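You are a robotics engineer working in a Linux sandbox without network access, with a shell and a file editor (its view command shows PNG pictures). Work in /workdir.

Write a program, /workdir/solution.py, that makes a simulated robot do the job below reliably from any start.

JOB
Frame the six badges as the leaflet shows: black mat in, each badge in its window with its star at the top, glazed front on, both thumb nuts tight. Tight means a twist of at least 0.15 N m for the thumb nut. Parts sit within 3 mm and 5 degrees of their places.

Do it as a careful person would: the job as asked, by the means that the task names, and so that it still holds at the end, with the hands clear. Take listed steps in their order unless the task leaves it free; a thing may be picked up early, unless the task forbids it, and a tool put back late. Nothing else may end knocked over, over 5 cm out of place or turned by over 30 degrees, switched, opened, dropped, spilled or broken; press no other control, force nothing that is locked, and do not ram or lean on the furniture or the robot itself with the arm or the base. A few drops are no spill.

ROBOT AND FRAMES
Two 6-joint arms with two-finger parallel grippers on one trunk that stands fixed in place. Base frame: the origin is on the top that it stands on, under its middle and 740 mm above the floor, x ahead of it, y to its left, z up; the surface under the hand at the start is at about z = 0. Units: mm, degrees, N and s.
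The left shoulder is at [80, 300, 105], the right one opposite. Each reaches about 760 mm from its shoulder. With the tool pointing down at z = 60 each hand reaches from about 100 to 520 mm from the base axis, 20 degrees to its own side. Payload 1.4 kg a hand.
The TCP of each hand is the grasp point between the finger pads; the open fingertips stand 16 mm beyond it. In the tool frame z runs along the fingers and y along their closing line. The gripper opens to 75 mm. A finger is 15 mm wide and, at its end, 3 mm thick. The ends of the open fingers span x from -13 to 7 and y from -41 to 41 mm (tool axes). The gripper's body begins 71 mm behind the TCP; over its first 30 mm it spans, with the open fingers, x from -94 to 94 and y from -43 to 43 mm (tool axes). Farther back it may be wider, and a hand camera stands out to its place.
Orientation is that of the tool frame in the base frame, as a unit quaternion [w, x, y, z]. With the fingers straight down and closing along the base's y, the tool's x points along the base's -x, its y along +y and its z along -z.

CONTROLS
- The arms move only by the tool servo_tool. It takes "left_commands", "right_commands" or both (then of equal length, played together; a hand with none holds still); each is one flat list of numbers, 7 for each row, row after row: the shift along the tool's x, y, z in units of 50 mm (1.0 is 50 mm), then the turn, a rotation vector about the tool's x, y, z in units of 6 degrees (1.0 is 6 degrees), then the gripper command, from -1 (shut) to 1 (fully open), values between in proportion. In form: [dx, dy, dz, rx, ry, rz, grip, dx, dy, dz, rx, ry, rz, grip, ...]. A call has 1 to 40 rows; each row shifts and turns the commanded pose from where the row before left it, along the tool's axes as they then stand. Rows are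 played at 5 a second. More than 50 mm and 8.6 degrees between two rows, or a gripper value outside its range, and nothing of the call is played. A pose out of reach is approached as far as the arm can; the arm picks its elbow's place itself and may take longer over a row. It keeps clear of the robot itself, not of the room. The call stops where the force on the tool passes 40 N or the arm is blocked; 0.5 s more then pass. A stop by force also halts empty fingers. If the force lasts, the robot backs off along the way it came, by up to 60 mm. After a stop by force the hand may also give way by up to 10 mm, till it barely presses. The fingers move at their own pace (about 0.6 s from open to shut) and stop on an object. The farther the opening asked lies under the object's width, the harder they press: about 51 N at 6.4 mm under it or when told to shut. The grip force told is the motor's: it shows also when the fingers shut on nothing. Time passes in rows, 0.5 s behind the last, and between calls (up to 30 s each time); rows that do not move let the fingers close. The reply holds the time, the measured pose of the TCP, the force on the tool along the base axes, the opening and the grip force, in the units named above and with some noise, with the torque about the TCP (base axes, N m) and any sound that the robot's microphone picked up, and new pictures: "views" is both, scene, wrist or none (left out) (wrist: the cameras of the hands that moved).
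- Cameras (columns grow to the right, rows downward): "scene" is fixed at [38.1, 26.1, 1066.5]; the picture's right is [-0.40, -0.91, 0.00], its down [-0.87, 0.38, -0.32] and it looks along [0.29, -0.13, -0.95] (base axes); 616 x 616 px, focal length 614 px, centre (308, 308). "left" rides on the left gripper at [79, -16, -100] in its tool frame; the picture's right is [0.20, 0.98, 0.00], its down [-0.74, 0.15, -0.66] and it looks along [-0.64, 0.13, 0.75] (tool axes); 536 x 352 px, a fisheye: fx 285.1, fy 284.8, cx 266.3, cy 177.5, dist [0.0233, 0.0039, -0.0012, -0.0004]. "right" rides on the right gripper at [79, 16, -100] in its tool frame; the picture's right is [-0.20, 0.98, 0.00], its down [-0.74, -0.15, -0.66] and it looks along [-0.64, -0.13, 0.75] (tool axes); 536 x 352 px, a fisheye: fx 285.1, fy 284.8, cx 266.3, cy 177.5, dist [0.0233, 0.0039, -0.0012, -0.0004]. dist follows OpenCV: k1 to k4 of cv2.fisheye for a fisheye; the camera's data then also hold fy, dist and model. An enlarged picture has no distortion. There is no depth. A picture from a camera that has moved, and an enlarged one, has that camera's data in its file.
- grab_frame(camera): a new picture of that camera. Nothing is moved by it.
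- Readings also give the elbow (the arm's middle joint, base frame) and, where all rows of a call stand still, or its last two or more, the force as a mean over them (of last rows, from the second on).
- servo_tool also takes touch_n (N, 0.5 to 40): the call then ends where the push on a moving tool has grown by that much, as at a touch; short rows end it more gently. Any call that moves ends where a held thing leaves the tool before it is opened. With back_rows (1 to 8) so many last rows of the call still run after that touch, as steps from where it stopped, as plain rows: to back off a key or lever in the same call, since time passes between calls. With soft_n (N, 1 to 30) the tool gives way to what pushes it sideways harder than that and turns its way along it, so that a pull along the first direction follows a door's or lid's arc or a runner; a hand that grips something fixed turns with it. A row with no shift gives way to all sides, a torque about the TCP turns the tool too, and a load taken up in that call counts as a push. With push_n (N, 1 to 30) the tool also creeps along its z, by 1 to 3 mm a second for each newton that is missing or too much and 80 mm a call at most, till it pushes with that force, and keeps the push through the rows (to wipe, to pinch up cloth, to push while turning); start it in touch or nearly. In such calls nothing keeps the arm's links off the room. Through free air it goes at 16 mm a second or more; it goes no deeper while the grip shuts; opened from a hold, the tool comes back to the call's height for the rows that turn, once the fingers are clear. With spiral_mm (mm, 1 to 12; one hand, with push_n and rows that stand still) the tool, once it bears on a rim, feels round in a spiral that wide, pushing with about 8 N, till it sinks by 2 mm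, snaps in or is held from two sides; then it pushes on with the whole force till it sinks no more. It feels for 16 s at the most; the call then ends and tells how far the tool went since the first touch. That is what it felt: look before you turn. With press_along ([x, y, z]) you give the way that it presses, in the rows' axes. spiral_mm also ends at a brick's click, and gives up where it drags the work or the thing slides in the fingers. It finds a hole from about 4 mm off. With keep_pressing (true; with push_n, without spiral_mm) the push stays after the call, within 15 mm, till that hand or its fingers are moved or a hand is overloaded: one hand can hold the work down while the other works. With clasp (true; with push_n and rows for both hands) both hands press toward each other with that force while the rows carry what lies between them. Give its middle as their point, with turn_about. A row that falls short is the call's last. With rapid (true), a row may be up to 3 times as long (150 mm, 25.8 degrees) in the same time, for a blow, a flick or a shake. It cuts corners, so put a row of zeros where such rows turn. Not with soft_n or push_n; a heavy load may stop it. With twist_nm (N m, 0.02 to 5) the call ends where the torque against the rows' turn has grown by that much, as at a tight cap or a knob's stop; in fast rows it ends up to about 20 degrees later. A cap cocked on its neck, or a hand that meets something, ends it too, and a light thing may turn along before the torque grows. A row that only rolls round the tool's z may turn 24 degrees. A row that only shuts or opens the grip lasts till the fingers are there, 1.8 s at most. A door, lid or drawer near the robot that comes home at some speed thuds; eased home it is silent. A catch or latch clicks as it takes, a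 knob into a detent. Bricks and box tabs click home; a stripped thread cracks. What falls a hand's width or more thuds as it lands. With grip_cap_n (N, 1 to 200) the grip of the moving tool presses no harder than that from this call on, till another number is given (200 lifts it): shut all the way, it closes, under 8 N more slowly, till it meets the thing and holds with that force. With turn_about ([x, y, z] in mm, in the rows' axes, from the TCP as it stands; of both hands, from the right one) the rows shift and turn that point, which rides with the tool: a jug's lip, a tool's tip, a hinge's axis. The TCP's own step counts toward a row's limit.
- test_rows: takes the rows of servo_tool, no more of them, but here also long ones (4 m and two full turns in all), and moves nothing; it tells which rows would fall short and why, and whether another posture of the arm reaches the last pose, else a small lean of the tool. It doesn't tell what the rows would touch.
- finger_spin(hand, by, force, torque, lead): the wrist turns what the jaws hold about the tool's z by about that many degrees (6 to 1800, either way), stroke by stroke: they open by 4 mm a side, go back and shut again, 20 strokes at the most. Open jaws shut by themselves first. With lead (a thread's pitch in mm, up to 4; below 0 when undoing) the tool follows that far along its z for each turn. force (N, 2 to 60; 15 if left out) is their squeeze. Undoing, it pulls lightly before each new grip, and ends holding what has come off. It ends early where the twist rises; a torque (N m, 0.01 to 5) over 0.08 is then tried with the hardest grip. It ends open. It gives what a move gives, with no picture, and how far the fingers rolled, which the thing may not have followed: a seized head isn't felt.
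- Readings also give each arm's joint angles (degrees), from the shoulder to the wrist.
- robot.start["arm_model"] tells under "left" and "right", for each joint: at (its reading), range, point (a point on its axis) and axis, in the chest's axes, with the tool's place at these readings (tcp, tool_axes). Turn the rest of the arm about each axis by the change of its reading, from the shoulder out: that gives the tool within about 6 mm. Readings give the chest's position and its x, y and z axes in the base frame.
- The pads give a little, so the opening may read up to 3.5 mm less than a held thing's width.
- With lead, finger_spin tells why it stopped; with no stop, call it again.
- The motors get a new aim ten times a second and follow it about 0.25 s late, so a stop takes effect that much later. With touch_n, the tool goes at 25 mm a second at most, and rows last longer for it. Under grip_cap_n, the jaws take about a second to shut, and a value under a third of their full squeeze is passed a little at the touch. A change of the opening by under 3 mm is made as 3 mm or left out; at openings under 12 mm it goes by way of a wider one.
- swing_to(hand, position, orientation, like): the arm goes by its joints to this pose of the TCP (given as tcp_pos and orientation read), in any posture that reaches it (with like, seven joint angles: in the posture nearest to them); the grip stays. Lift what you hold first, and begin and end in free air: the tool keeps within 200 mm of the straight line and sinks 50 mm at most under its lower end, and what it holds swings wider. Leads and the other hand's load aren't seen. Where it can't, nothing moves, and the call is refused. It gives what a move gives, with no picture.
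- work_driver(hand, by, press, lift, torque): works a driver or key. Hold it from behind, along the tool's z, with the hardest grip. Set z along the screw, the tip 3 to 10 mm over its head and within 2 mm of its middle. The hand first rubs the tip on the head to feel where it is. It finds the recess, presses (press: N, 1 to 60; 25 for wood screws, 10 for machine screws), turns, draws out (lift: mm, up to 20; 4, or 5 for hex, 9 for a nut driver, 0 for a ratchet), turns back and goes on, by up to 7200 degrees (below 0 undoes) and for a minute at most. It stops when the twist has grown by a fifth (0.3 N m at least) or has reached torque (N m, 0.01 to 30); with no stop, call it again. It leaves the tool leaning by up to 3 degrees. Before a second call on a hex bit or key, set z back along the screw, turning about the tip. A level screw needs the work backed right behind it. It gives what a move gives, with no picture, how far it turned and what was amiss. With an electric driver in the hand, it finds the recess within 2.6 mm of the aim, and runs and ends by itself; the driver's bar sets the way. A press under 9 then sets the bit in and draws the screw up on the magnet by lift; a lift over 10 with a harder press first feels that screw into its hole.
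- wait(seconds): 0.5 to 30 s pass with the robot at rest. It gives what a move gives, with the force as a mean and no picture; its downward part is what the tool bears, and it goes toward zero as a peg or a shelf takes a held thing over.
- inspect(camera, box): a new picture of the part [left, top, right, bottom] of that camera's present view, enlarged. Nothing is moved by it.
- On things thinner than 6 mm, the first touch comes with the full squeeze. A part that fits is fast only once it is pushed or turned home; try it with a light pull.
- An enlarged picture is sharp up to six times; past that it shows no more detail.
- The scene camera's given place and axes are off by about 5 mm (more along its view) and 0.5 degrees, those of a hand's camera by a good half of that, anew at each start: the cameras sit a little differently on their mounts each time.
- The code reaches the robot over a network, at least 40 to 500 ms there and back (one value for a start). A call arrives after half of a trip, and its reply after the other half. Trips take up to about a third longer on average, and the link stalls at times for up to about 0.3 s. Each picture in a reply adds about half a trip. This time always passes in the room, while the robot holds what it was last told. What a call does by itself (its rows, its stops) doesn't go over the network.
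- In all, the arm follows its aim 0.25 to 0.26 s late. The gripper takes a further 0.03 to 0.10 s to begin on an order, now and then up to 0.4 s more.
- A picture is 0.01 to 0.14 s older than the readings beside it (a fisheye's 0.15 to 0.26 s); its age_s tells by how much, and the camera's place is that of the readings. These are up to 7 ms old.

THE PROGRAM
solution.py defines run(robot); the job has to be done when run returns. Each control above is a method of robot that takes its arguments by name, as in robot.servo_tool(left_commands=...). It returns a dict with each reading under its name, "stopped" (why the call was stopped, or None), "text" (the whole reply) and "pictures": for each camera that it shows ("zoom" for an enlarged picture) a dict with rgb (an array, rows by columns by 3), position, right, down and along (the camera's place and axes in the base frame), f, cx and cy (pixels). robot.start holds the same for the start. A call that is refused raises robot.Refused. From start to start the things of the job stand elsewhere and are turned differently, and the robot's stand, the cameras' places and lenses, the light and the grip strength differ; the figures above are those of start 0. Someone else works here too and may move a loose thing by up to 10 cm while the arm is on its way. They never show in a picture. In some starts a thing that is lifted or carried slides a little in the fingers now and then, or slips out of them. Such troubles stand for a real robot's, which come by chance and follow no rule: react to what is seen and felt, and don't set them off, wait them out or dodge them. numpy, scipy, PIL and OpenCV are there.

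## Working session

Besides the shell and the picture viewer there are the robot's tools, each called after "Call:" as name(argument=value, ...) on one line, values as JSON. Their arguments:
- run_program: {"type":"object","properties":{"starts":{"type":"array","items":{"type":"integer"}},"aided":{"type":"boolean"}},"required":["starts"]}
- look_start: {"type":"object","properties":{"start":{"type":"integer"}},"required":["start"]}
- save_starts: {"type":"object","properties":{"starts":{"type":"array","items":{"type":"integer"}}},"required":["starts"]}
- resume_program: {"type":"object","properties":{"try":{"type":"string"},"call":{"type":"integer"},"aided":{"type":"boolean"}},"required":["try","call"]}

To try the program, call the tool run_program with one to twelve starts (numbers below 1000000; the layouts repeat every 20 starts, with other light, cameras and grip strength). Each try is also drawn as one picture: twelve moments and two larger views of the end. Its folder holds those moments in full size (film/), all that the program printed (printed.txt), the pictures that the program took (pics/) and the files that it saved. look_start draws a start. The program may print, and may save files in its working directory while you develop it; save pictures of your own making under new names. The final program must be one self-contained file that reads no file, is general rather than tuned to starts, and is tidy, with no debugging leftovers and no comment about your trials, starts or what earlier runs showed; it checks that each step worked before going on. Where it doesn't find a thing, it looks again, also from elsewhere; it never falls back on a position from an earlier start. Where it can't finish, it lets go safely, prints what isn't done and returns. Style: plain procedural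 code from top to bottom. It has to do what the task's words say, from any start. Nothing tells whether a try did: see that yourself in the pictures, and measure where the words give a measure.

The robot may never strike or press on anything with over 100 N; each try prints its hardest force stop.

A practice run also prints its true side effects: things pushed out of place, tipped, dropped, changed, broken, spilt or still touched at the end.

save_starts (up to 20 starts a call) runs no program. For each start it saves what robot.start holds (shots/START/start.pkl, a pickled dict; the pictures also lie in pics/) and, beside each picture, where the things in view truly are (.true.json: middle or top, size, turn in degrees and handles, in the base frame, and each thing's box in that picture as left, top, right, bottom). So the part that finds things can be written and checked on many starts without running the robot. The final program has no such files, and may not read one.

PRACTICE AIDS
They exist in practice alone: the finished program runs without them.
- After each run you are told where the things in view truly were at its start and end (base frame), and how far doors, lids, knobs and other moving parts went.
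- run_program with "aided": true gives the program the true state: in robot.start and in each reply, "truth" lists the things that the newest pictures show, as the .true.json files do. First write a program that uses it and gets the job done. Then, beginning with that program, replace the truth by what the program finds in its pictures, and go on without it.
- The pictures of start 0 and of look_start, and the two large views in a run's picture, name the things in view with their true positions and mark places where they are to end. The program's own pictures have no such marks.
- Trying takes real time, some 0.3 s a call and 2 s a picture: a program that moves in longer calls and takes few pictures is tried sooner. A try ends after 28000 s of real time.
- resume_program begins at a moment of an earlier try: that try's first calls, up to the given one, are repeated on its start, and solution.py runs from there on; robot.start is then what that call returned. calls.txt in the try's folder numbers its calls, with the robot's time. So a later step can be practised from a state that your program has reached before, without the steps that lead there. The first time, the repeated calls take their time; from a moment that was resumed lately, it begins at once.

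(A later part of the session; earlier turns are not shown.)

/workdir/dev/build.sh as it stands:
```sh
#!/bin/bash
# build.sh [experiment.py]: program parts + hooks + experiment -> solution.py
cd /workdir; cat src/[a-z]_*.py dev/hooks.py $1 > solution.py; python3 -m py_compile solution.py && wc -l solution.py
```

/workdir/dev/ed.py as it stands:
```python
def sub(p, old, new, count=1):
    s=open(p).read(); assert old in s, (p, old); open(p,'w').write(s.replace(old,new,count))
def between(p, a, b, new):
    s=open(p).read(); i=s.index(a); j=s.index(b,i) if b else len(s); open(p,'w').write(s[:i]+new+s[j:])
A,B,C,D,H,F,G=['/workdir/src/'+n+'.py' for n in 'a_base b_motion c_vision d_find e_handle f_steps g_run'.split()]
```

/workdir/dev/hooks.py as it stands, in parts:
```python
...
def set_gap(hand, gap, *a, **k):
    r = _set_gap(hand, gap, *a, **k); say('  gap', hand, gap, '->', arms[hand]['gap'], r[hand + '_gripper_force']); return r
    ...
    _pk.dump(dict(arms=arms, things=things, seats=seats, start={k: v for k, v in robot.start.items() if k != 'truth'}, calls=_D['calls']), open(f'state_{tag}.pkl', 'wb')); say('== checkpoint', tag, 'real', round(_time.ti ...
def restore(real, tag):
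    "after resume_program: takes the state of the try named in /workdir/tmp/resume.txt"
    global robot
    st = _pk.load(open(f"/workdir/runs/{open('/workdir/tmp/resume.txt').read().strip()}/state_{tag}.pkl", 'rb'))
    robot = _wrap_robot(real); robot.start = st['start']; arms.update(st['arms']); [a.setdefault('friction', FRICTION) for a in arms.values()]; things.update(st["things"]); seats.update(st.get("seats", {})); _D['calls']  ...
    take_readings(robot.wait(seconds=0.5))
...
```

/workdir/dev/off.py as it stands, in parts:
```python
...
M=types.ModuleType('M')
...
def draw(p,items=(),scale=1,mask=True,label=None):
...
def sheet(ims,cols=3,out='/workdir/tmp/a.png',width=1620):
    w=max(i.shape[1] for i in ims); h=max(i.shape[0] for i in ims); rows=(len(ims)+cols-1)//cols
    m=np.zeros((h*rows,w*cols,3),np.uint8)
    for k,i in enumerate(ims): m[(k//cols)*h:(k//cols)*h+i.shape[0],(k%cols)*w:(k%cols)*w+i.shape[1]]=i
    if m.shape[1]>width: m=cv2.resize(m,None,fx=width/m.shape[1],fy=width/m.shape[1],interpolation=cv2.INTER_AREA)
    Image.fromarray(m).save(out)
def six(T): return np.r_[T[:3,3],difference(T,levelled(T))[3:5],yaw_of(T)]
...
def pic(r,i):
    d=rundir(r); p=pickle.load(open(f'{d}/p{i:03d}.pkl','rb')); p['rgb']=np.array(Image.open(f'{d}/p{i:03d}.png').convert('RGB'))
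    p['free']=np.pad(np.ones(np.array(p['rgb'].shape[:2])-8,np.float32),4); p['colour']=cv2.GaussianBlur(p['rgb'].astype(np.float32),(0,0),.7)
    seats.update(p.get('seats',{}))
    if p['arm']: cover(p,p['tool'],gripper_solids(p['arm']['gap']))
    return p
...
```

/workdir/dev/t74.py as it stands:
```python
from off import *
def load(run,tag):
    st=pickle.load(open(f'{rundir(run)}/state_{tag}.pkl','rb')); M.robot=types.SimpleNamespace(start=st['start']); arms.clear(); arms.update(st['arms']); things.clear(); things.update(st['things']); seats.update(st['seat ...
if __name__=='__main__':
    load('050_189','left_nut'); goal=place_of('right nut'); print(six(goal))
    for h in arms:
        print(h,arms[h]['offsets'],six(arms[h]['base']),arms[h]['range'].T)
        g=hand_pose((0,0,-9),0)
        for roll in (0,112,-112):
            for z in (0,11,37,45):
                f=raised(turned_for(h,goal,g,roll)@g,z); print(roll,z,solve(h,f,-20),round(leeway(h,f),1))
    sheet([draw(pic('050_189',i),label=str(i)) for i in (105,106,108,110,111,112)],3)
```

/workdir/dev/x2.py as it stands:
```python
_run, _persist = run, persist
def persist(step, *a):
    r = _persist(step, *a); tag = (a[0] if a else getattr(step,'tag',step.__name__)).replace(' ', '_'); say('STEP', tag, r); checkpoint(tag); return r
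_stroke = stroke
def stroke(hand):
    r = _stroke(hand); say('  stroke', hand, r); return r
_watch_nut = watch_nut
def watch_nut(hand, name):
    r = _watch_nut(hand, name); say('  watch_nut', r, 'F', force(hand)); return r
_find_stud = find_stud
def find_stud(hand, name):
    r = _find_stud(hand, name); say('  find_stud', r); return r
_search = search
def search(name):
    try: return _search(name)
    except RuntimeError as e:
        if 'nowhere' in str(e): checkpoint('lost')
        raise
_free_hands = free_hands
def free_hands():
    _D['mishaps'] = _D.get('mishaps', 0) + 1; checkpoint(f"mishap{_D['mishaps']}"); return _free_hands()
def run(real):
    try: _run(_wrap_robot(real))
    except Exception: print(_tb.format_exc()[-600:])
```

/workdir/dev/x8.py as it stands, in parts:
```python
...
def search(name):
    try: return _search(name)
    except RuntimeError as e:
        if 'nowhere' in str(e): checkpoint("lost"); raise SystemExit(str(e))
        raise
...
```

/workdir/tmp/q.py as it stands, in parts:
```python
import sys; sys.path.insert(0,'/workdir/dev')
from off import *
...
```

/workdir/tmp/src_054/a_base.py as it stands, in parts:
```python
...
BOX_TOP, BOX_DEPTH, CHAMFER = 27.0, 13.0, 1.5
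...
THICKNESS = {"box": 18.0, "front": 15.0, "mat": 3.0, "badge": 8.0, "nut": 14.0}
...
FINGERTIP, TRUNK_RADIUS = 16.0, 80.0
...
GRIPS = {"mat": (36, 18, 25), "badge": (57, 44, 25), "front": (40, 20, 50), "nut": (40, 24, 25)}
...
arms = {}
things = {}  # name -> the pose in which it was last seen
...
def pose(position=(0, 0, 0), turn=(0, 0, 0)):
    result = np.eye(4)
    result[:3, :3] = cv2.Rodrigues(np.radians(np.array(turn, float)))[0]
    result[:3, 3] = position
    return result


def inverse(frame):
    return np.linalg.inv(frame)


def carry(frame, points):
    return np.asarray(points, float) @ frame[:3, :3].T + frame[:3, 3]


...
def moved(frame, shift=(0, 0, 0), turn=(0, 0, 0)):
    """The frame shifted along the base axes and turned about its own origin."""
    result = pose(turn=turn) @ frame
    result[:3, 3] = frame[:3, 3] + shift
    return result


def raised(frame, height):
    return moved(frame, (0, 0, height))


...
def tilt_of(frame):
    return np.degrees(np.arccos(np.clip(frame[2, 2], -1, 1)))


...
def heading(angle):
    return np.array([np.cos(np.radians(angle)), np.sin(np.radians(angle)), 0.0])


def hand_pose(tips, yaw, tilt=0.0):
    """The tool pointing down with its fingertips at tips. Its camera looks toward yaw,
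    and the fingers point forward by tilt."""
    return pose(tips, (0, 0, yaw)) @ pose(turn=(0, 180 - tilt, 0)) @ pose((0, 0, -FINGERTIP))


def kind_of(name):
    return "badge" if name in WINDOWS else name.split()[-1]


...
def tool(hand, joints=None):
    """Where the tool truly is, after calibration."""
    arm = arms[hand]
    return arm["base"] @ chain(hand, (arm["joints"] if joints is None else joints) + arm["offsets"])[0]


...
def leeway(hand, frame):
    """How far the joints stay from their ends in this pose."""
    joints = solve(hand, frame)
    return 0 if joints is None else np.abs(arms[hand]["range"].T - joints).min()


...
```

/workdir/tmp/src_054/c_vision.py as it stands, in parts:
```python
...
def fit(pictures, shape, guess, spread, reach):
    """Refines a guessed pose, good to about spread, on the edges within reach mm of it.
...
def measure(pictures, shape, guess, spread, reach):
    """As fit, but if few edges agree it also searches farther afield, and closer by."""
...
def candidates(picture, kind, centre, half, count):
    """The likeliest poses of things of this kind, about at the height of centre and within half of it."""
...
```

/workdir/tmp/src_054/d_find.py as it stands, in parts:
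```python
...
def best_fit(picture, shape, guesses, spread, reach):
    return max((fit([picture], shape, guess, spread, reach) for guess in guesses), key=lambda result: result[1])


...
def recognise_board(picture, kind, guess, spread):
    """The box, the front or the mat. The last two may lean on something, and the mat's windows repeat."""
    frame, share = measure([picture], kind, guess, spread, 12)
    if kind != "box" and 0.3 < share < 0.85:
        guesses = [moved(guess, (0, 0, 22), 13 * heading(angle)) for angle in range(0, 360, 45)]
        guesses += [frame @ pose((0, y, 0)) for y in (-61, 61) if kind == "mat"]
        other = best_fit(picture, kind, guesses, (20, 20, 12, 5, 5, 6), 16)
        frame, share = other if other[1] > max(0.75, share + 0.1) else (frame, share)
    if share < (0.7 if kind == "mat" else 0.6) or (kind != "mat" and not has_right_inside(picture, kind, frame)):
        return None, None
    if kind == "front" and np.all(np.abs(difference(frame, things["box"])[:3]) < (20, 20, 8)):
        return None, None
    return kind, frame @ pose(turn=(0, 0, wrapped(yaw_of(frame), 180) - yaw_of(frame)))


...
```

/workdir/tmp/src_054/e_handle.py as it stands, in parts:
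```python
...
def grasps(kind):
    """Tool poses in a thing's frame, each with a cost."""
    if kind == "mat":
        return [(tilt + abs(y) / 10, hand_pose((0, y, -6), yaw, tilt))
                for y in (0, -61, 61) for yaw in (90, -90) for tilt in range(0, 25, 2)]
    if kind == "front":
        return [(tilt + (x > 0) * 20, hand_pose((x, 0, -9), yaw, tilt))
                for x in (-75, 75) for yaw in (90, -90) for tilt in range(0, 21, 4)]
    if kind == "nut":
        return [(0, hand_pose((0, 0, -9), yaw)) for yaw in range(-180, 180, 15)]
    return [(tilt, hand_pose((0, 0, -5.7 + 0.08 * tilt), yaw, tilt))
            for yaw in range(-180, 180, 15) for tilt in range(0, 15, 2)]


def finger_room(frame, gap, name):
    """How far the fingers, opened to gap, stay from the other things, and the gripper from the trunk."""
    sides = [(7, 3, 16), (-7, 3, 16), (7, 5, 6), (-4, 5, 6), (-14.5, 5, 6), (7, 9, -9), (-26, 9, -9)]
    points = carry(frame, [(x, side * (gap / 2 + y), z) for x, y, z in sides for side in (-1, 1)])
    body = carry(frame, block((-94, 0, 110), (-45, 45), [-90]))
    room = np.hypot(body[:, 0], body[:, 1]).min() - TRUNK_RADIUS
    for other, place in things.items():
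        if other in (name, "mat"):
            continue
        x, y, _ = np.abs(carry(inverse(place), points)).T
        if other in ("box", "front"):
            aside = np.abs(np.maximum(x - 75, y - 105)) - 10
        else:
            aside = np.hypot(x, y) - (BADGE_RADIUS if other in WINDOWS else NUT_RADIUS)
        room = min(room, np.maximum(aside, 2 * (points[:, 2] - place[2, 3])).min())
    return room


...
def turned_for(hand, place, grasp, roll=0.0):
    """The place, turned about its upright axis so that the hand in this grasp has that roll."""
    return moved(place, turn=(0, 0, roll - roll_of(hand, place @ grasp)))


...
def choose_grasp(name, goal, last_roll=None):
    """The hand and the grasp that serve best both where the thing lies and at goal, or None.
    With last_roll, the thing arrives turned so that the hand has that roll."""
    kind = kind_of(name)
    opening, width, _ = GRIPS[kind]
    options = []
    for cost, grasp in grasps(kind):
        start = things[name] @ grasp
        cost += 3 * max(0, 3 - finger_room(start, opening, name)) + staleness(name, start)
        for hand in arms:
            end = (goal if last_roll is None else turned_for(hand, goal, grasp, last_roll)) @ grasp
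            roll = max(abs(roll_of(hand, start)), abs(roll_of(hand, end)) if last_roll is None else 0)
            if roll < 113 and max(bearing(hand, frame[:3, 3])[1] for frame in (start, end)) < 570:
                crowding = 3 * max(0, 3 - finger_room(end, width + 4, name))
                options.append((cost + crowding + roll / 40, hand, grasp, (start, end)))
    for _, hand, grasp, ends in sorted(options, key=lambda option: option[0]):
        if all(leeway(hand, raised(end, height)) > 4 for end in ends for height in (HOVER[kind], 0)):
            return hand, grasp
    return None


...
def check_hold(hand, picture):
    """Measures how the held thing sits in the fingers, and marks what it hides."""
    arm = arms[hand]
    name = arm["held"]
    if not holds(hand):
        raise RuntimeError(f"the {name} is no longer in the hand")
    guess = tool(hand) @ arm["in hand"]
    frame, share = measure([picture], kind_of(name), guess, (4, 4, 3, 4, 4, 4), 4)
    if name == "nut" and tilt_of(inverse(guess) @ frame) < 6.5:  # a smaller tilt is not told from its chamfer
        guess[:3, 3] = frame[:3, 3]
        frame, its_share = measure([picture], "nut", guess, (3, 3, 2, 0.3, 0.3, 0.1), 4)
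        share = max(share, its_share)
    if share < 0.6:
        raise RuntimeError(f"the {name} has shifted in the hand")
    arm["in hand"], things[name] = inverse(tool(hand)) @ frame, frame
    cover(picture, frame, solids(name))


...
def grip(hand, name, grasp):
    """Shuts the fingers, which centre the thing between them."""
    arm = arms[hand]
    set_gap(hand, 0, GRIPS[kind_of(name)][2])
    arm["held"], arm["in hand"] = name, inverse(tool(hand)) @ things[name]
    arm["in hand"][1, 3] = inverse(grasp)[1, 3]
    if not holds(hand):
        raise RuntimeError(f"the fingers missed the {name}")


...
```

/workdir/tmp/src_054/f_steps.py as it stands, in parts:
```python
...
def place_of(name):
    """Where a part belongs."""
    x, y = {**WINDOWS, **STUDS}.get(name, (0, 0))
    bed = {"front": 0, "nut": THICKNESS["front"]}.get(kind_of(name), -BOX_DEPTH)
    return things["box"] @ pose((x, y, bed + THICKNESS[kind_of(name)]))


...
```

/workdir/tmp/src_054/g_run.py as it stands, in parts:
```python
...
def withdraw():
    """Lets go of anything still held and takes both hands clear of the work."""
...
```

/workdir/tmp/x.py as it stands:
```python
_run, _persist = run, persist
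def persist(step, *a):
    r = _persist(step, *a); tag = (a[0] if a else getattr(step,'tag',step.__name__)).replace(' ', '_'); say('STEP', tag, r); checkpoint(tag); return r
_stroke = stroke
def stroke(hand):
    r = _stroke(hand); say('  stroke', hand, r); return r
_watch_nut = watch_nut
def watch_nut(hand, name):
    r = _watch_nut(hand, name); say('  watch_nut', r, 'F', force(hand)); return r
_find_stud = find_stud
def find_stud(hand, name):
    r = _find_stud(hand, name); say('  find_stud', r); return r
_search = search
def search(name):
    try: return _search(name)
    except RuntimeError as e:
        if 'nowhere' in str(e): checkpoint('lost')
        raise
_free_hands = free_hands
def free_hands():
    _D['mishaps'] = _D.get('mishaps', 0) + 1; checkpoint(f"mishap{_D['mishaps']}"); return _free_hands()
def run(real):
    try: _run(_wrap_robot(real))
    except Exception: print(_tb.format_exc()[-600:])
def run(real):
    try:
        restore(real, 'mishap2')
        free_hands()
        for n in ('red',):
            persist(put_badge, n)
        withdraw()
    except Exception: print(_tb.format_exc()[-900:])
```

```bash
cd /workdir; python3 - <<'E'
import sys; sys.path.insert(0,'dev')
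from ed import *
sub(D,'''    if kind != "box" and 0.3 < share < 0.85:
        guesses = [moved(guess, (0, 0, 22), 13 * heading(angle)) for angle in range(0, 360, 45)]
        guesses += [frame @ pose((0, y, 0)) for y in (-61, 61) if kind == "mat"]
''','''    if kind != "box" and 0.2 < share < 0.85:
        guesses = [frame @ pose((0, y, 0)) for y in (-61, 61) if kind == "mat"]
        for angle in range(0, 360, 45):
            plane = pose((*guess[:2, 3], BOX_TOP + THICKNESS[kind] + 16), 13 * heading(angle))
            view = {**picture, "pose": inverse(plane) @ picture["pose"]}
            guesses += [plane @ other for other in candidates(view, kind, np.zeros(3), 75, 1)] or [frame]
''')
E
cd dev; python3 t87.py; nproc
```

```text
('218', 83, np.float64(0.84), 'good', 27.1) ('218', 85, np.float64(0.9), 'good', 29.1) ('218', 88, np.float64(0.54), 'good', 27.1) ('218', 90, np.float64(0.9), 'good', 29.6) ('218', 96, np.float64(0.62), 'miss', 26.7) ('218', 99, np.float64(0.91), 'good', 28.7) ('218', 101, np.float64(0.56), 'WRONG', 27.6) ('218', 109, np.float64(0.62), 'miss', 28.5) ('218', 112, np.float64(0.92), 'good', 27.3) ('218', 118, np.float64(0.6), 'miss', 28.6) ('218', 137, np.float64(0.41), 'miss', 28.0) ('218', 138, np.float64(0.56), 'WRONG', 29.2) ('225', 91, np.float64(0.87), 'good', 3.4) ('225', 95, np.float64(0.89), 'good', 3.2) ('225', 97, np.float64(0.88), 'good', 26.9) ('225', 100, np.float64(0.42), 'WRONG', 32.7) ('225', 101, np.float64(0.63), 'good', 28.3) ('225', 102, np.float64(0.79), 'good', 28.5) ('225', 104, np.float64(0.88), 'good', 27.5) ('225', 108, np.float64(0.41), 'good', 27.5) ('225', 109, np.float64(0.41), 'WRONG', 31.3) ('225', 110, np.float64(0.62), 'good', 26.3) ('225', 111, np.float64(0.8), 'good', 28.3) ('225', 118, np.float64(0.41), 'WRONG',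 29.1) ('225', 119, np.float64(0.63), 'good', 28.7) ('225', 120, np.float64(0.79), 'good', 27.2) ('225', 135, np.float64(0.4), 'good', 28.2) ('225', 144, np.float64(0.41), 'good', 27.2) ('225', 171, np.float64(0.64), 'good', 28.2) ('225', 191, np.float64(0.61), 'good', 27.4) ('225', 209, np.float64(0.89), 'good', 28.1) ('225', 220, np.float64(0.88), 'good', 3.7) ('225', 288, np.float64(0.57), 'good', 27.6) ('225', 323, np.float64(0.42), 'WRONG', 24.0) ('225', 341, np.float64(0.9), 'good', 3.5) ('225', 347, np.float64(0.65), 'good', 20.3)
{'good': 26, 'WRONG': 6, 'miss': 4}
2
```

```bash
cd /workdir; cat > dev/t88.py <<'E'
from t74 import *
import re
for run,tag in (('054_218','mishap5'),('054_225','mishap6'),('054_221','mishap1')):
    load(run,tag); goal=place_of('front'); b=things['box'][:3,3]
    for dx,dy,z,t in ((43,88,54,14.5),(43,109,54,15),(-8,-5,63,16),(65,190,47,12),(76,204,50,11),(97,258,34,0),(30,73,57,16)):
        F=pose((b[0]+dx,b[1]+dy,z),(0,t,0)); things['front']=F
        c=M.choose_grasp('front',goal)
        if c:
            st=F@c[1]; print(run,dx,dy,t,c[0],'tool z in front',c[1][:3,2],'leeway',[round(leeway(c[0],raised(st,h))) for h in (45,20,0)])
        else: print(run,dx,dy,t,None)
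E
cd dev; python3 t88.py
```

```text
054_218 43 88 14.5 left tool z in front [ 0.   -0.34 -0.94] leeway [0, 7, 11]
054_218 43 109 15 None
054_218 -8 -5 16 right tool z in front [ 0.    0.28 -0.96] leeway [0, 8, 13]
054_218 65 190 12 None
054_218 76 204 11 None
054_218 97 258 0 left tool z in front [ 0. -0. -1.] leeway [17, 22, 27]
054_218 30 73 16 None
054_225 43 88 14.5 left tool z in front [ 0.   -0.14 -0.99] leeway [0, 6, 11]
054_225 43 109 15 None
054_225 -8 -5 16 left tool z in front [ 0.   -0.14 -0.99] leeway [0, 8, 12]
054_225 65 190 12 left tool z in front [ 0. -0. -1.] leeway [4, 9, 14]
054_225 76 204 11 left tool z in front [ 0. -0. -1.] leeway [4, 9, 14]
054_225 97 258 0 left tool z in front [ 0. -0. -1.] leeway [14, 14, 14]
054_225 30 73 16 None
054_221 43 88 14.5 left tool z in front [ 0. -0. -1.] leeway [6, 12, 16]
054_221 43 109 15 left tool z in front [ 0. -0. -1.] leeway [6, 12, 16]
054_221 -8 -5 16 left tool z in front [ 0. -0. -1.] leeway [0, 7, 12]
054_221 65 190 12 left tool z in front [ 0. -0. -1.] leeway [10, 15, 20]
054_221 76 204 11 left tool z in front [ 0. -0. -1.] leeway [10, 15, 20]
054_221 97 258 0 left tool z in front [ 0. -0. -1.] leeway [25, 31, 36]
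054_221 30 73 16 left tool z in front [ 0. -0. -1.] leeway [5, 10, 15]
```

```bash
cd /workdir; python3 - <<'E'
import sys; sys.path.insert(0,'dev')
from ed import *
sub(H,'''    if kind == "front":
        return [(tilt + (x > 0) * 20, hand_pose((x, 0, -9), yaw, tilt))
                for x in (-75, 75) for yaw in (90, -90) for tilt in range(0, 21, 4)]
''','''    if kind == "front":  # if it leans away from the robot, the fingers may have to meet its near rail aslant
        return [(tilt + cost, pose((x, 0, -9), (0, -slant, 0)) @ hand_pose((0, 0, 0), yaw, tilt))
                for cost, x, slant in ((0, -75, 0), (20, 75, 0), (22, -75, 8), (30, -75, 16))
                for yaw in (90, -90) for tilt in range(0, 21, 4)]
''')
sub(H,'''def finger_room(''','''def squared(grasp):
    """The grasp as it is once the shutting fingers have turned the thing's sides parallel to their pads."""
    tips, closing = carry(grasp, (0, 0, FINGERTIP)), grasp[:3, 1]
    return pose(tips, np.degrees(np.cross(closing, closing * (1, 1, 0)))) @ pose(-tips) @ grasp


def finger_room(''')
sub(H,'''turned_for(hand, goal, grasp, last_roll)) @ grasp
''','''turned_for(hand, goal, grasp, last_roll)) @ squared(grasp)
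''')
sub(H,'''    """Shuts the fingers, which centre the thing between them."""
    arm = arms[hand]
    set_gap(hand, 0, GRIPS[kind_of(name)][2])
    arm["held"], arm["in hand"] = name, inverse(tool(hand)) @ things[name]
    arm["in hand"][1, 3] = inverse(grasp)[1, 3]
''','''    """Shuts the fingers, which centre the thing between them."""
    set_gap(hand, 0, GRIPS[kind_of(name)][2])
    between = inverse(tool(hand)) @ things[name]
    between[1, 3] = inverse(grasp)[1, 3]
    arms[hand]["held"], arms[hand]["in hand"] = name, inverse(squared(grasp)) @ grasp @ between
''')
E
cd dev; python3 t88.py; cd ..; cat > dev/x14.py <<'E'
CASES = {218: ('054_start218', 'mishap4'), 225: ('054_start225', 'mishap5')}
def run(real):
    try:
        run_, tag = CASES[int(_os.getcwd().split('start')[-1])]
        restore(real, tag, run_)
        free_hands()
        persist(put_front)
        withdraw()
    except Exception: print(_tb.format_exc()[-900:])
E
python3 - <<'E'
import sys; sys.path.insert(0,'/workdir/dev')
from ed import *
p='/workdir/dev/hooks.py'
sub(p,'def restore(real, tag):','def restore(real, tag, run_=None):')
sub(p,"{open('/workdir/tmp/resume.txt').read().strip()}","{run_ or open('/workdir/tmp/resume.txt').read().strip()}")
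E
cat dev/x2.py dev/x14.py > tmp/x.py; dev/build.sh tmp/x.py
```

```text
054_218 43 88 14.5 left tool z in front [ 0.   -0.34 -0.94] leeway [0, 7, 11]
054_218 43 109 15 left tool z in front [ 0.14 -0.   -0.99] leeway [0, 7, 11]
054_218 -8 -5 16 right tool z in front [ 0.    0.28 -0.96] leeway [0, 8, 13]
054_218 65 190 12 left tool z in front [ 0.14 -0.   -0.99] leeway [7, 12, 17]
054_218 76 204 11 left tool z in front [ 0.14 -0.   -0.99] leeway [7, 13, 17]
054_218 97 258 0 left tool z in front [ 0. -0. -1.] leeway [17, 22, 27]
054_218 30 73 16 left tool z in front [ 0.14 -0.07 -0.99] leeway [0, 7, 11]
054_225 43 88 14.5 left tool z in front [ 0.   -0.14 -0.99] leeway [0, 6, 11]
054_225 43 109 15 left tool z in front [ 0.14 -0.   -0.99] leeway [7, 12, 17]
054_225 -8 -5 16 left tool z in front [ 0.   -0.14 -0.99] leeway [0, 8, 12]
054_225 65 190 12 left tool z in front [ 0. -0. -1.] leeway [4, 9, 14]
054_225 76 204 11 left tool z in front [ 0. -0. -1.] leeway [4, 9, 14]
054_225 97 258 0 left tool z in front [ 0. -0. -1.] leeway [14, 14, 14]
054_225 30 73 16 left tool z in front [ 0.14 -0.   -0.99] leeway [5, 11, 15]
054_221 43 88 14.5 left tool z in front [ 0. -0. -1.] leeway [6, 12, 16]
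054_221 43 109 15 left tool z in front [ 0. -0. -1.] leeway [6, 12, 16]
054_221 -8 -5 16 left tool z in front [ 0. -0. -1.] leeway [0, 7, 12]
054_221 65 190 12 left tool z in front [ 0. -0. -1.] leeway [10, 15, 20]
054_221 76 204 11 left tool z in front [ 0. -0. -1.] leeway [10, 15, 20]
054_221 97 258 0 left tool z in front [ 0. -0. -1.] leeway [25, 31, 36]
054_221 30 73 16 left tool z in front [ 0. -0. -1.] leeway [5, 10, 15]
1788 solution.py
```

Call:
resume_program(try="054_start218", call=333)

```text
start 218: the program ran to its end; ended at 781 s after 62 calls; force stops 0; side effects: none; picture: runs/055_start218/film.png
truly, at the start (base frame, mm): window mat middle [459.0, -202.0, 21.0], turned -90.0 degrees; glazed front middle [439.0, 318.0, 27.0], turned -90.0 degrees; red souvenir badge middle [275.0, -202.0, 20.0], turned -55.0 degrees; yellow souvenir badge middle [345.0, -272.0, 20.0], turned -140.0 degrees; green souvenir badge middle [275.0, -132.0, 20.0], turned -70.0 degrees; blue souvenir badge middle [345.0, -132.0, 20.0], turned -115.0 degrees; purple souvenir badge middle [275.0, -272.0, 20.0], turned -30.0 degrees; orange souvenir badge middle [345.0, -202.0, 20.0], turned -130.0 degrees; thumb nut middle [292.0, 275.0, 16.0], turned -90.0 degrees; thumb nut middle [292.0, 355.0, 16.0], turned -90.0 degrees; badge frame work board middle [387.0, 60.0, 10.0], turned -90.0 degrees; shadow box middle [342.0, 60.0, 30.0], turned -90.0 degrees; badge frame leaflet middle [642.0, 60.0, 133.0], turned -90.0 degrees
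truly, at the end (base frame, mm): window mat middle [341.0, 61.0, 17.0], turned -90.0 degrees; glazed front middle [342.0, 60.0, 35.0], turned -90.0 degrees; red souvenir badge middle [372.0, 121.0, 19.0], turned -91.0 degrees; yellow souvenir badge middle [372.0, 61.0, 19.0], turned -89.0 degrees; green souvenir badge middle [372.0, 0.0, 19.0], turned -90.0 degrees; blue souvenir badge middle [310.0, 122.0, 19.0], turned -91.0 degrees; purple souvenir badge middle [311.0, 61.0, 19.0], turned -91.0 degrees; orange souvenir badge middle [311.0, -1.0, 19.0], turned -90.0 degrees; thumb nut middle [292.0, 275.0, 16.0], turned -90.0 degrees; thumb nut middle [292.0, 355.0, 16.0], turned -90.0 degrees; shadow box middle [341.0, 60.0, 30.0], turned -90.0 degrees; badge frame work board middle [387.0, 60.0, 10.0], turned -90.0 degrees
Trouble: the front has shifted in the hand.
```

Call:
resume_program(try="054_start225", call=351)

```text
start 225: the program ran to its end; ended at 818 s after 36 calls; force stops 0; side effects: none; picture: runs/056_start225/film.png
truly, at the start (base frame, mm): window mat middle [459.0, -102.0, 21.0], turned -90.0 degrees; glazed front middle [439.0, 418.0, 27.0], turned -90.0 degrees; red souvenir badge middle [275.0, -102.0, 20.0], turned -55.0 degrees; yellow souvenir badge middle [345.0, -172.0, 20.0], turned -140.0 degrees; green souvenir badge middle [275.0, -32.0, 20.0], turned -70.0 degrees; blue souvenir badge middle [345.0, -32.0, 20.0], turned -115.0 degrees; purple souvenir badge middle [275.0, -172.0, 20.0], turned -30.0 degrees; orange souvenir badge middle [345.0, -102.0, 20.0], turned -130.0 degrees; thumb nut middle [292.0, 375.0, 16.0], turned -90.0 degrees; thumb nut middle [292.0, 455.0, 16.0], turned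 -90.0 degrees; badge frame work board middle [387.0, 160.0, 10.0], turned -90.0 degrees; shadow box middle [342.0, 160.0, 30.0], turned -90.0 degrees; badge frame leaflet middle [642.0, 160.0, 133.0], turned -90.0 degrees
truly, at the end (base frame, mm): window mat middle [342.0, 160.0, 17.0], turned -90.0 degrees; glazed front middle [344.0, 162.0, 35.0], turned -90.0 degrees; red souvenir badge middle [373.0, 222.0, 19.0], turned -92.0 degrees; yellow souvenir badge middle [373.0, 160.0, 19.0], turned -90.0 degrees; green souvenir badge middle [374.0, 99.0, 19.0], turned -90.0 degrees; blue souvenir badge middle [312.0, 222.0, 19.0], turned -90.0 degrees; purple souvenir badge middle [311.0, 160.0, 19.0], turned -90.0 degrees; orange souvenir badge middle [312.0, 99.0, 19.0], turned -91.0 degrees; thumb nut middle [292.0, 375.0, 16.0], turned -90.0 degrees; thumb nut middle [292.0, 455.0, 16.0], turned -90.0 degrees; shadow box middle [343.0, 161.0, 30.0], turned -90.0 degrees; badge frame work board middle [387.0, 160.0, 10.0], turned -90.0 degrees; badge frame leaflet middle [642.0, 160.0, 133.0], turned -90.0 degrees
```

```bash
cd /workdir; for r in 055_start218 056_start225; do grep -vE ' gap | sink |  settle |> lower|> look_again' runs/$r/log.txt | grep -vE 'fit .* q 0\.[0-5]' | cut -c1-150 | head -42; echo; done
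```

```text
[334  662s] == checkpoint mishap1 real 443
[337  667s] > search front
[340  672s]   fit [1] front [381.22 161.38  54.02   0.28  14.99   0.04] d [ 0.36 11.11  8.61 -9.24  5.93 -0.77] q 0.99
[340  672s]   fit [1] front [381.22 161.4   54.02   0.26  14.99   0.03] d [3.46 0.86 3.21 0.75 1.99 1.91] q 0.99
[340  672s]   fit [1] front [381.22 161.42  54.01   0.25  14.99   0.03] d [  1.42 -11.32  12.75   9.78   5.92   0.73] q 0.99
[340  672s]   spot 1 front True [381.22 161.38  54.02   0.28  14.99   0.04]
[340  672s] > put_front
[340  672s]   misplacement front -> [40.87 85.49 11.69 -0.14 15.01 -0.77]
[340  672s]   choose_grasp front [341.43  75.5   41.53   0.52  -0.01   0.71] None -> left [-77.22   1.12   6.81   1.26 171.88  89.44]
[340  672s] > pick_up left front [-77.22   1.12   6.81   1.26 171.88  89.44]
[343  684s]   fit [2] front [380.49 160.24  53.44   0.71  15.02  -0.73] d [-0.73 -1.14 -0.58  0.22  0.03 -0.83] q 0.95
[346  690s]   fit [3] front [381.92 160.17  53.47   0.74  14.63  -0.41] d [ 1.42 -0.07  0.03  0.11 -0.39  0.29] q 0.92
[353  703s]   fit [4] front [342.58  76.47  70.9   -0.65  -1.26  -0.48] d [ 0.99  0.66 -3.38 -1.23 -1.22 -1.13] q 0.60
[353  703s] XX put_front the front has shifted in the hand
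[353  703s] == checkpoint mishap2 real 478
[354  705s] > set_down left [381.92 160.17  53.47   0.74  14.63  -0.41]
[362  719s] > find_box_again False
[365  723s]   fit [5] box [339.03  72.12  26.68   0.17   0.16   0.89] d [-1.4   0.49  9.15  0.17  0.16 -1.11] q 0.90
[365  723s]   spot 5 box True [339.03  72.12  26.68   0.17   0.16   0.89]
[365  723s] > put_front
[365  723s]   misplacement front -> [42.76 83.   15.92 -0.38 12.09 -1.31]
[365  723s]   choose_grasp front [339.07  72.08  41.68   0.17   0.16   0.89] None -> left [ -75.      4.41    6.38    0.   -178.25   90.  ]
[365  723s] > pick_up left front [ -75.      4.41    6.38    0.   -178.25   90.  ]
[368  730s]   fit [6] front [383.   159.66  52.87   0.63  14.78  -1.17] d [ 2.42  3.97 -4.87  0.69  2.53 -0.88] q 0.90
[371  736s]   fit [7] front [382.53 158.52  53.02   0.85  14.63  -1.13] d [-0.47 -1.14  0.15  0.22 -0.16 -0.02] q 0.97
[378  749s]   fit [8] front [338.57  72.5   74.17   0.03   0.25   0.82] d [-0.05 -0.44 -0.39 -0.01 -0.11 -0.14] q 1.00
[378  749s]   fit [8] display [339.43  72.4   26.83   0.32   0.02   0.15] d [ 0.4   0.27  0.14  0.15 -0.14 -0.74] q 0.92
[378  749s]   misplacement front -> [-0.87  0.37 32.34 -0.29  0.23  0.67]
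[384  761s]   fit [9] front [339.86  72.47  68.41   0.21   0.16   0.19] d [ 0.    0.01 -0.03 -0.01  0.02  0.01] q 0.99
[384  761s]   fit [9] display [339.34  72.09  26.95   0.28  -0.03   0.24] d [-0.09 -0.3   0.13 -0.04 -0.05  0.09] q 0.92
[384  761s]   misplacement front -> [ 0.55  0.58 26.46 -0.08  0.19 -0.05]
[386  763s]   fit [10] front [340.18  71.38  58.89   0.21   0.17   0.33] d [-0.02  0.09  0.08  0.08  0.08  0.05] q 0.99
[386  763s]   fit [10] display [339.31  72.15  26.01   0.26  -0.     0.12] d [-0.02  0.05 -0.95 -0.02  0.03 -0.12] q 0.92
[386  763s]   misplacement front -> [ 0.86 -0.61 17.89 -0.06  0.17  0.21]
[393  774s]   fit [11] front [342.27  75.25  41.25   0.51   0.09   0.89] d [2.96 3.18 0.24 0.25 0.08 0.77] q 0.99
[393  774s]   fit [11] display [340.51  76.7   25.99   0.73  -0.08   0.43] d [ 1.2   4.56 -0.02  0.46 -0.08  0.32] q 0.99
[393  774s]   misplacement front -> [ 1.77 -1.27  0.27 -0.21  0.17  0.46]
[393  774s] STEP put_front True
[393  774s] == checkpoint put_front real 557
[393  774s] == checkpoint mishap3 real 557

[352  737s] == checkpoint mishap1 real 443
[355  742s] > search front
[358  747s]   fit [1] front [338.77 162.35  25.68   0.53  -0.03   0.57] d [-1.35  0.27  8.26  0.53 -0.02 -1.43] q 0.81
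[358  747s]   fit [1] front [338.8  162.35  25.66   0.51  -0.01   0.56] d [-1.31  0.27  8.24  0.51 -0.   -1.44] q 0.81
[358  747s]   fit [1] front [342.84 162.37  17.64   1.4   -0.96   0.94] d [ 2.72  0.29  0.21  1.41 -0.94 -1.05] q 0.70
[358  747s]   fit [1] front [338.75 162.33  26.54   0.62   0.57   0.62] d [ 17.4    1.48 -34.33  -9.03  -8.16  -5.36] q 0.82
[358  747s]   fit [1] front [339.01 162.34  25.99   0.48   0.46   0.55] d [ -1.93   1.26 -13.35   0.3  -12.53  -1.5 ] q 0.81
[358  747s]   fit [1] front [338.91 162.34  26.01   0.49   0.37   0.56] d [  2.75  -4.79 -13.34  10.22  -8.32   6.46] q 0.81
[358  747s]   fit [1] front [338.83 162.35  25.73   0.48   0.07   0.55] d [  8.71  -6.4  -12.26  13.47   0.79   6.52] q 0.81
[358  747s]   fit [1] front [338.69 162.35  25.66   0.53  -0.14   0.57] d [ 14.4   -1.55 -10.98   9.51   9.24   2.61] q 0.81
[358  747s]   fit [1] front [338.65 162.35  25.56   0.56  -0.27   0.57] d [ 23.79   1.27 -17.37   0.72  12.74  -1.35] q 0.81
[358  747s]   fit [1] front [382.01 271.22  54.09   0.82  14.83   0.52] d [  0.9   11.16  13.18 -11.78  14.47   4.05] q 0.99
[358  747s]   fit [1] front [382.01 271.23  54.09   0.81  14.83   0.51] d [ 2.71  9.34  9.63 -7.79  5.4   3.45] q 0.99
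[358  747s]   fit [1] front [382.01 271.26  54.1    0.79  14.83   0.51] d [ 2.82 -0.82  3.97  1.37  1.81  2.23] q 0.99
[358  747s]   fit [1] front [382.01 271.3   54.1    0.76  14.83   0.5 ] d [  0.65 -13.02  12.37  10.38   5.78   1.08] q 0.99
[358  747s]   fit [1] front [382.01 271.3   54.1    0.75  14.82   0.5 ] d [  0.9  -13.93   3.3   13.49  14.59  -3.28] q 0.99
[358  747s]   spot 1 front True [382.01 271.22  54.09   0.82  14.83   0.52]
[358  747s] > put_front
[358  747s]   misplacement front -> [ 43.48 108.07  12.19   0.63  14.58  -0.12]
[358  747s]   choose_grasp front [339.38 162.86  41.49   0.31   0.24   0.48] None -> left [-77.23   0.     6.84   0.   172.    90.  ]
[358  747s] > pick_up left front [-77.23   0.     6.84   0.   172.    90.  ]
[361  766s]   fit [2] front [380.33 268.62  53.33   0.68  15.23   0.01] d [-1.68 -2.6  -0.77 -0.26  0.41 -0.44] q 0.94
[364  772s]   fit [3] front [381.44 269.59  53.12   0.97  15.05   0.17] d [ 1.11  0.97 -0.2   0.32 -0.18  0.08] q 0.93
[370  784s]   fit [4] front [340.19 162.72  71.98   0.12  -0.36   0.24] d [ 0.8  -0.15 -2.8  -0.06 -0.54 -0.51] q 0.65
[370  784s]   fit [4] display [337.7  161.22  26.85  -0.12  -0.07   0.1 ] d [-1.62 -1.72  0.36 -0.43 -0.3  -0.38] q 0.99
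[370  784s]   misplacement front -> [ 2.54  1.4  30.14  0.24 -0.3   0.14]
[374  793s]   fit [5] front [337.47 161.6   64.65   0.17   3.45   0.36] d [-0.11 -0.02 -3.11  0.13  3.26  0.11] q 1.00
[374  793s]   fit [5] display [337.76 161.63  26.73  -0.06  -0.03   0.14] d [ 0.06  0.41 -0.11  0.05  0.04  0.04] q 1.00
[374  793s]   misplacement front -> [-0.27 -0.07 22.91  0.24  3.48  0.21]
[376  795s]   fit [6] front [337.85 161.04  59.39   0.11   3.29   0.32] d [-0.05  0.19  0.08 -0.06  0.   -0.03] q 0.97
[376  795s]   fit [6] display [337.32 161.38  26.97  -0.1    0.02   0.11] d [-0.44 -0.25  0.24 -0.04  0.05 -0.03] q 0.99
[376  795s]   misplacement front -> [ 0.51 -0.4  17.41  0.23  3.27  0.21]
[385  811s]   fit [7] front [339.69 162.18  41.29   0.04   0.44   0.49] d [ 2.36  0.77 -0.68  0.15  0.42  0.38] q 0.99
[385  811s]   fit [7] display [338.29 161.61  26.31   0.13   0.12   0.4 ] d [ 0.97  0.23 -0.66  0.23  0.1   0.29] q 0.98
[385  811s]   misplacement front -> [ 1.37  0.59 -0.02 -0.09  0.32  0.09]
[385  811s] STEP put_front True
[385  811s] == checkpoint put_front real 514
[385  811s] == checkpoint mishap2 real 514
```

```bash
cd /workdir; cat > dev/t89.py <<'E'
from t74 import *
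ims=[]
for r in ('055_218','056_225'):
    p=pic(r,4); g=p['tool']@p['arm']['in hand']; print(six(g))
    for sp,re in (((4,4,3,4,4,4),4),((8,8,6,8,8,8),8.8),((8,8,6,8,8,8),14)):
        f,s=fit([p],'front',g,sp,re); print(re,six(f),round(s,2))
    for a in (-5,5):
        g2=p['tool']@pose((0,0,16),(a,0,0))@pose((0,0,-16))@p['arm']['in hand']
        f,s=measure([p],'front',g2,(4,4,3,4,4,4),4); print('turn',a,six(f),round(s,2))
        ims.append(draw(p,[('front',f)]))
sheet(ims,4)
E
cd dev; python3 t89.py
```

```text
[341.59  75.81  74.28   0.59  -0.04   0.64]
4 [342.42  77.49  71.32  -0.61  -1.04  -0.46] 0.59
8.8 [342.58  76.47  70.9   -0.65  -1.26  -0.48] 0.6
14 [342.57  76.51  70.92  -0.65  -1.25  -0.47] 0.6
turn -5 [341.4   81.38  79.37  -0.74  -6.63  -0.38] 0.78
turn 5 [341.88  75.7   66.72   0.65   4.49  -0.1 ] 0.95
[339.38 162.88  74.78   0.19   0.17   0.75]
4 [339.95 164.13  72.6    0.17  -0.05   0.26] 0.59
8.8 [340.19 162.72  71.98   0.12  -0.36   0.24] 0.65
14 [340.07 163.47  72.29   0.14  -0.21   0.25] 0.6
turn -5 [339.44 164.74  79.44  -0.02  -6.31   0.2 ] 0.67
turn 5 [340.05 162.98  68.88   0.2    2.95   0.31] 0.99
```

```bash
cd /workdir; python3 - <<'E'
import sys,re,glob; sys.path.insert(0,'dev')
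from ed import *
sub(H,'''    if name == "nut" and tilt_of(inverse(guess) @ frame) < 6.5:''','''    if name == "front" and share < 0.8:  # it may sag about the rail by which it is held
        guesses = [frame] + [tool(hand) @ pose(turn=(sag, 0, 0)) @ arm["in hand"] for sag in (-8, -4, 4, 8)]
        frame, share = best_fit(picture, name, guesses, (4, 4, 3, 4, 4, 4), 5)
    if name == "nut" and tilt_of(inverse(guess) @ frame) < 6.5:''')
import numpy as np
q=[]
for f in glob.glob('runs/0[3-5]*/log.txt'):
    L=open(f).read().split('\n')
    for a,b in zip(L,L[1:]):
        m=re.search(r'fit \[(\d+)\] front \[([^\]]*)\].* q ([\d.]+)',a)
        if m and 'display' in b and float(m.group(2).split()[2])>50: q.append((float(m.group(3)),f[5:17],m.group(1)))
print(len(q),sorted(q)[:12])
E
cat > dev/t89.py <<'E'
from t74 import *
for r in ('055_218','056_225'):
    p=pic(r,4); load(r,'mishap1'); arms['left']=p['arm']; M.check_hold('left',p); print(six(things['front']))
E
cd dev; python3 t89.py; cd ..; for s in 214 221 222 223 224; do echo "== $s"; grep -n "XX" runs/054_start$s/log.txt | grep -v induced | cut -c1-150; done
```

```text
298 [(0.57, '056_start225', '4'), (0.59, '034_start93/', '78'), (0.64, '047_start163', '71'), (0.82, '036_start121', '70'), (0.88, '034_start92/', '87'), (0.88, '035_start118', '92'), (0.89, '034_start92/', '88'), (0.89, '035_start118', '91'), (0.89, '036_start127', '69'), (0.89, '037_start153', '70'), (0.89, '037_start153', '71'), (0.9, '037_start144', '81')]
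[341.86  75.75  66.75   0.64   4.51  -0.11]
[340.04 163.    68.9    0.2    2.95   0.3 ]
== 214
== 221
504:[394  790s] XX start_nut the left hand did not arrive
574:[450  904s] XX set_down a move was stopped: stopped in row 5 (left hand): the held thing left the tool; the commanded pose is now the measured one
== 222
385:[322  729s] XX pick_up the fingers missed the purple
== 223
5184:[432  994s] XX put_badge the orange could not be picked up
== 224
226:[208  437s] XX pick_up the red is not where it was
```

```bash
cd /workdir; sed -n '/DROP orange/,/STEP orange/p' runs/054_start223/log.txt | grep -vE '  fit | gap | sink |  settle |grip .*None|> lower|> look_again' | cut -c1-130 | awk 'NR<=26 || /True/' | head -70
```

```text
[181  401s] DROP orange share 0.99 tilt 59 at [295.74  89.81  95.62]
[181  401s] XX put_badge induced drop
[181  401s] == checkpoint mishap1 real 439
[184  406s] > search orange
[188  416s]   spot 46 orange True [362.08 176.75  20.54 166.81   1.28   0.62]
[189  416s] TRUTH orange souvenir badge [360.0, 177.0, 27.0] yaw 126.0 tilt 166
[189  416s] > find_box_again False
[191  419s]   spot 47 box True [339.58 160.47  27.33  -0.12   0.31  -2.7 ]
[191  419s] > put_badge orange
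[191  419s] > set_upright orange
[191  419s] > pick_up left orange [   0.56    2.52  -15.42   12.99   -2.95 -117.98]
[194  425s]   spot 48 orange False 
[194  425s] > search orange
[197  430s]   spot 49 orange False 
[199  436s]   spot 50 orange False 
[200  436s]   spot 51 orange True [373.16 193.1   16.59 171.37   0.32   0.22]
[202  444s]   spot 52 orange False 
[204  450s]   spot 53 orange True [378.73 197.51   8.83 166.57 -10.62  -3.22]
[206  455s]   spot 54 orange False 
[210  465s]   spot 55 orange False 
[212  469s]   spot 56 orange False 
[214  474s]   spot 57 orange False 
[216  479s]   spot 58 orange False 
[218  482s]   spot 59 orange False 
[220  486s]   spot 60 orange False 
[223  495s]   spot 61 orange False 
[231  512s]   spot 65 orange True [ 360.29  179.03   20.12 -167.87    0.17    0.11]
[240  530s]   spot 69 orange True [372.07 192.03  18.04 171.49   0.22   0.18]
[244  544s]   spot 71 orange True [379.13 197.9    8.25 166.94  -5.28  -1.42]
[270  607s]   spot 83 orange True [ 360.2   179.09   20.21 -164.03   -0.72    0.55]
[279  625s]   spot 87 orange True [372.84 192.76  16.93 171.92   0.24   0.18]
[283  639s]   spot 89 orange True [379.18 198.     8.17 166.7   -5.29  -1.41]
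[309  699s]   spot 101 orange True [ 360.11  178.97   19.97 -165.01   -0.72    0.68]
[318  717s]   spot 105 orange True [376.37 195.38  12.2  166.15   6.12   2.43]
[322  731s]   spot 107 orange True [378.39 197.41   9.3  167.87 -10.22  -3.16]
[348  793s]   spot 119 orange True [ 360.37  179.06   20.51 -165.17   -0.52    0.33]
[357  811s]   spot 123 orange True [371.98 191.88  18.22 171.15   0.28   0.21]
[361  826s]   spot 125 orange True [379.15 197.92   8.21 166.63  -5.25  -1.39]
[387  889s]   spot 137 orange True [ 360.7   180.61   19.89 -165.91   -0.46    0.61]
[390  896s]   spot 138 orange True [359.83 175.67  21.02 177.42   0.17   0.09]
[399  913s]   spot 142 orange True [372.49 192.43  17.51 171.13   0.33   0.23]
[403  926s]   spot 144 orange True [379.13 197.94   8.21 167.05  -5.16  -1.39]
[429  987s]   spot 156 orange True [ 360.18  179.17   20.08 -166.95   -0.26    0.33]
[432  994s]   spot 157 orange True [360.97 175.48  19.97 173.06  10.82   3.83]
[436 1001s]   spot 158 box True [340.47 161.35  27.35  -0.22   0.31  -2.4 ]
[439 1006s]   spot 159 orange True [361.32 178.11  19.97 170.28   0.47   0.27]
[452 1041s]   spot 162 orange True [  10.57   17.61   -6.31    4.2    -1.21 -151.08]
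[455 1047s]   spot 163 orange True [   0.24   -1.11    3.02    4.1    -0.9  -151.19]
[475 1091s]   spot 164 orange True [ 188.9  -100.34   -0.28   -0.06    0.13  -61.43]
[482 1112s]   spot 166 orange True [165.12 -42.19  -0.95   0.57   0.7  -62.78]
[486 1124s]   spot 167 orange True [170.62 -41.5    9.64  -0.6    0.53 -62.33]
[501 1152s] STEP orange True
```

```bash
cd /workdir; cat > dev/t82.py <<'E'
from t74 import *
sheet([draw(pic('054_223',i),label=str(i)) for i in (46,48,49,51,65,66,138,159)],4)
E
cd dev; python3 t82.py; cd ..; grep -E '^\[194 ' runs/054_start223/log.txt | grep -v 'q 0.[0-3]' | cut -c1-150 | head -20
```

```text
[194  425s]   fit [48] orange [352.2  181.83  49.08   1.35 -39.01  -0.7 ] d [-12.8   12.58  14.93   1.59 -39.    -0.03] q 0.55
[194  425s]   fit [48] orange [352.12 181.85  49.19   1.68 -39.36  -1.14] d [-0.08  0.02  0.11  0.51 -0.34 -0.02] q 0.53
[194  425s]   fit [48] orange [361.23 183.73  50.6  -24.72  30.63  -6.9 ] d [-3.77 14.48 11.44 -1.75  4.32 -0.15] q 0.50
[194  425s]   fit [48] orange [357.43 185.81  49.25 -36.6   14.07 161.79] d [ 1.39  0.31  0.41  7.64  3.63 -2.28] q 0.50
[194  425s]   fit [48] orange [369.85 162.73  25.38  -5.03  -5.21  -0.25] d [-1.15 -0.52  2.38 -5.02 -5.22 -0.48] q 0.59
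[194  425s]   fit [48] orange [369.85 162.71  25.38  -4.93  -5.22  -0.4 ] d [-0.   -0.02  0.01  0.12 -0.03 -0.14] q 0.62
[194  425s]   fit [48] orange [367.56 169.51  27.57 -35.83  -5.95   0.07] d [-3.44  6.26 -0.43 -0.87 -6.11  0.02] q 0.44
[194  425s]   fit [48] orange [373.63 152.29  10.07   5.95  -7.2   -0.36] d [-1.87 -1.96 -0.93  5.97 -7.18  0.02] q 0.40
[194  425s]   fit [48] orange [373.77 152.11   9.92   6.09  -6.85  -0.39] d [-1.73 -2.14 -1.08  6.11 -6.83 -0.02] q 0.42
[194  425s]   fit [48] orange [373.65 152.22   9.98   6.16  -7.39  -0.4 ] d [ 0.02 -0.07 -0.09  0.21 -0.18 -0.02] q 0.40
[194  425s]   spot 48 orange False 
[194  425s] > search orange
```

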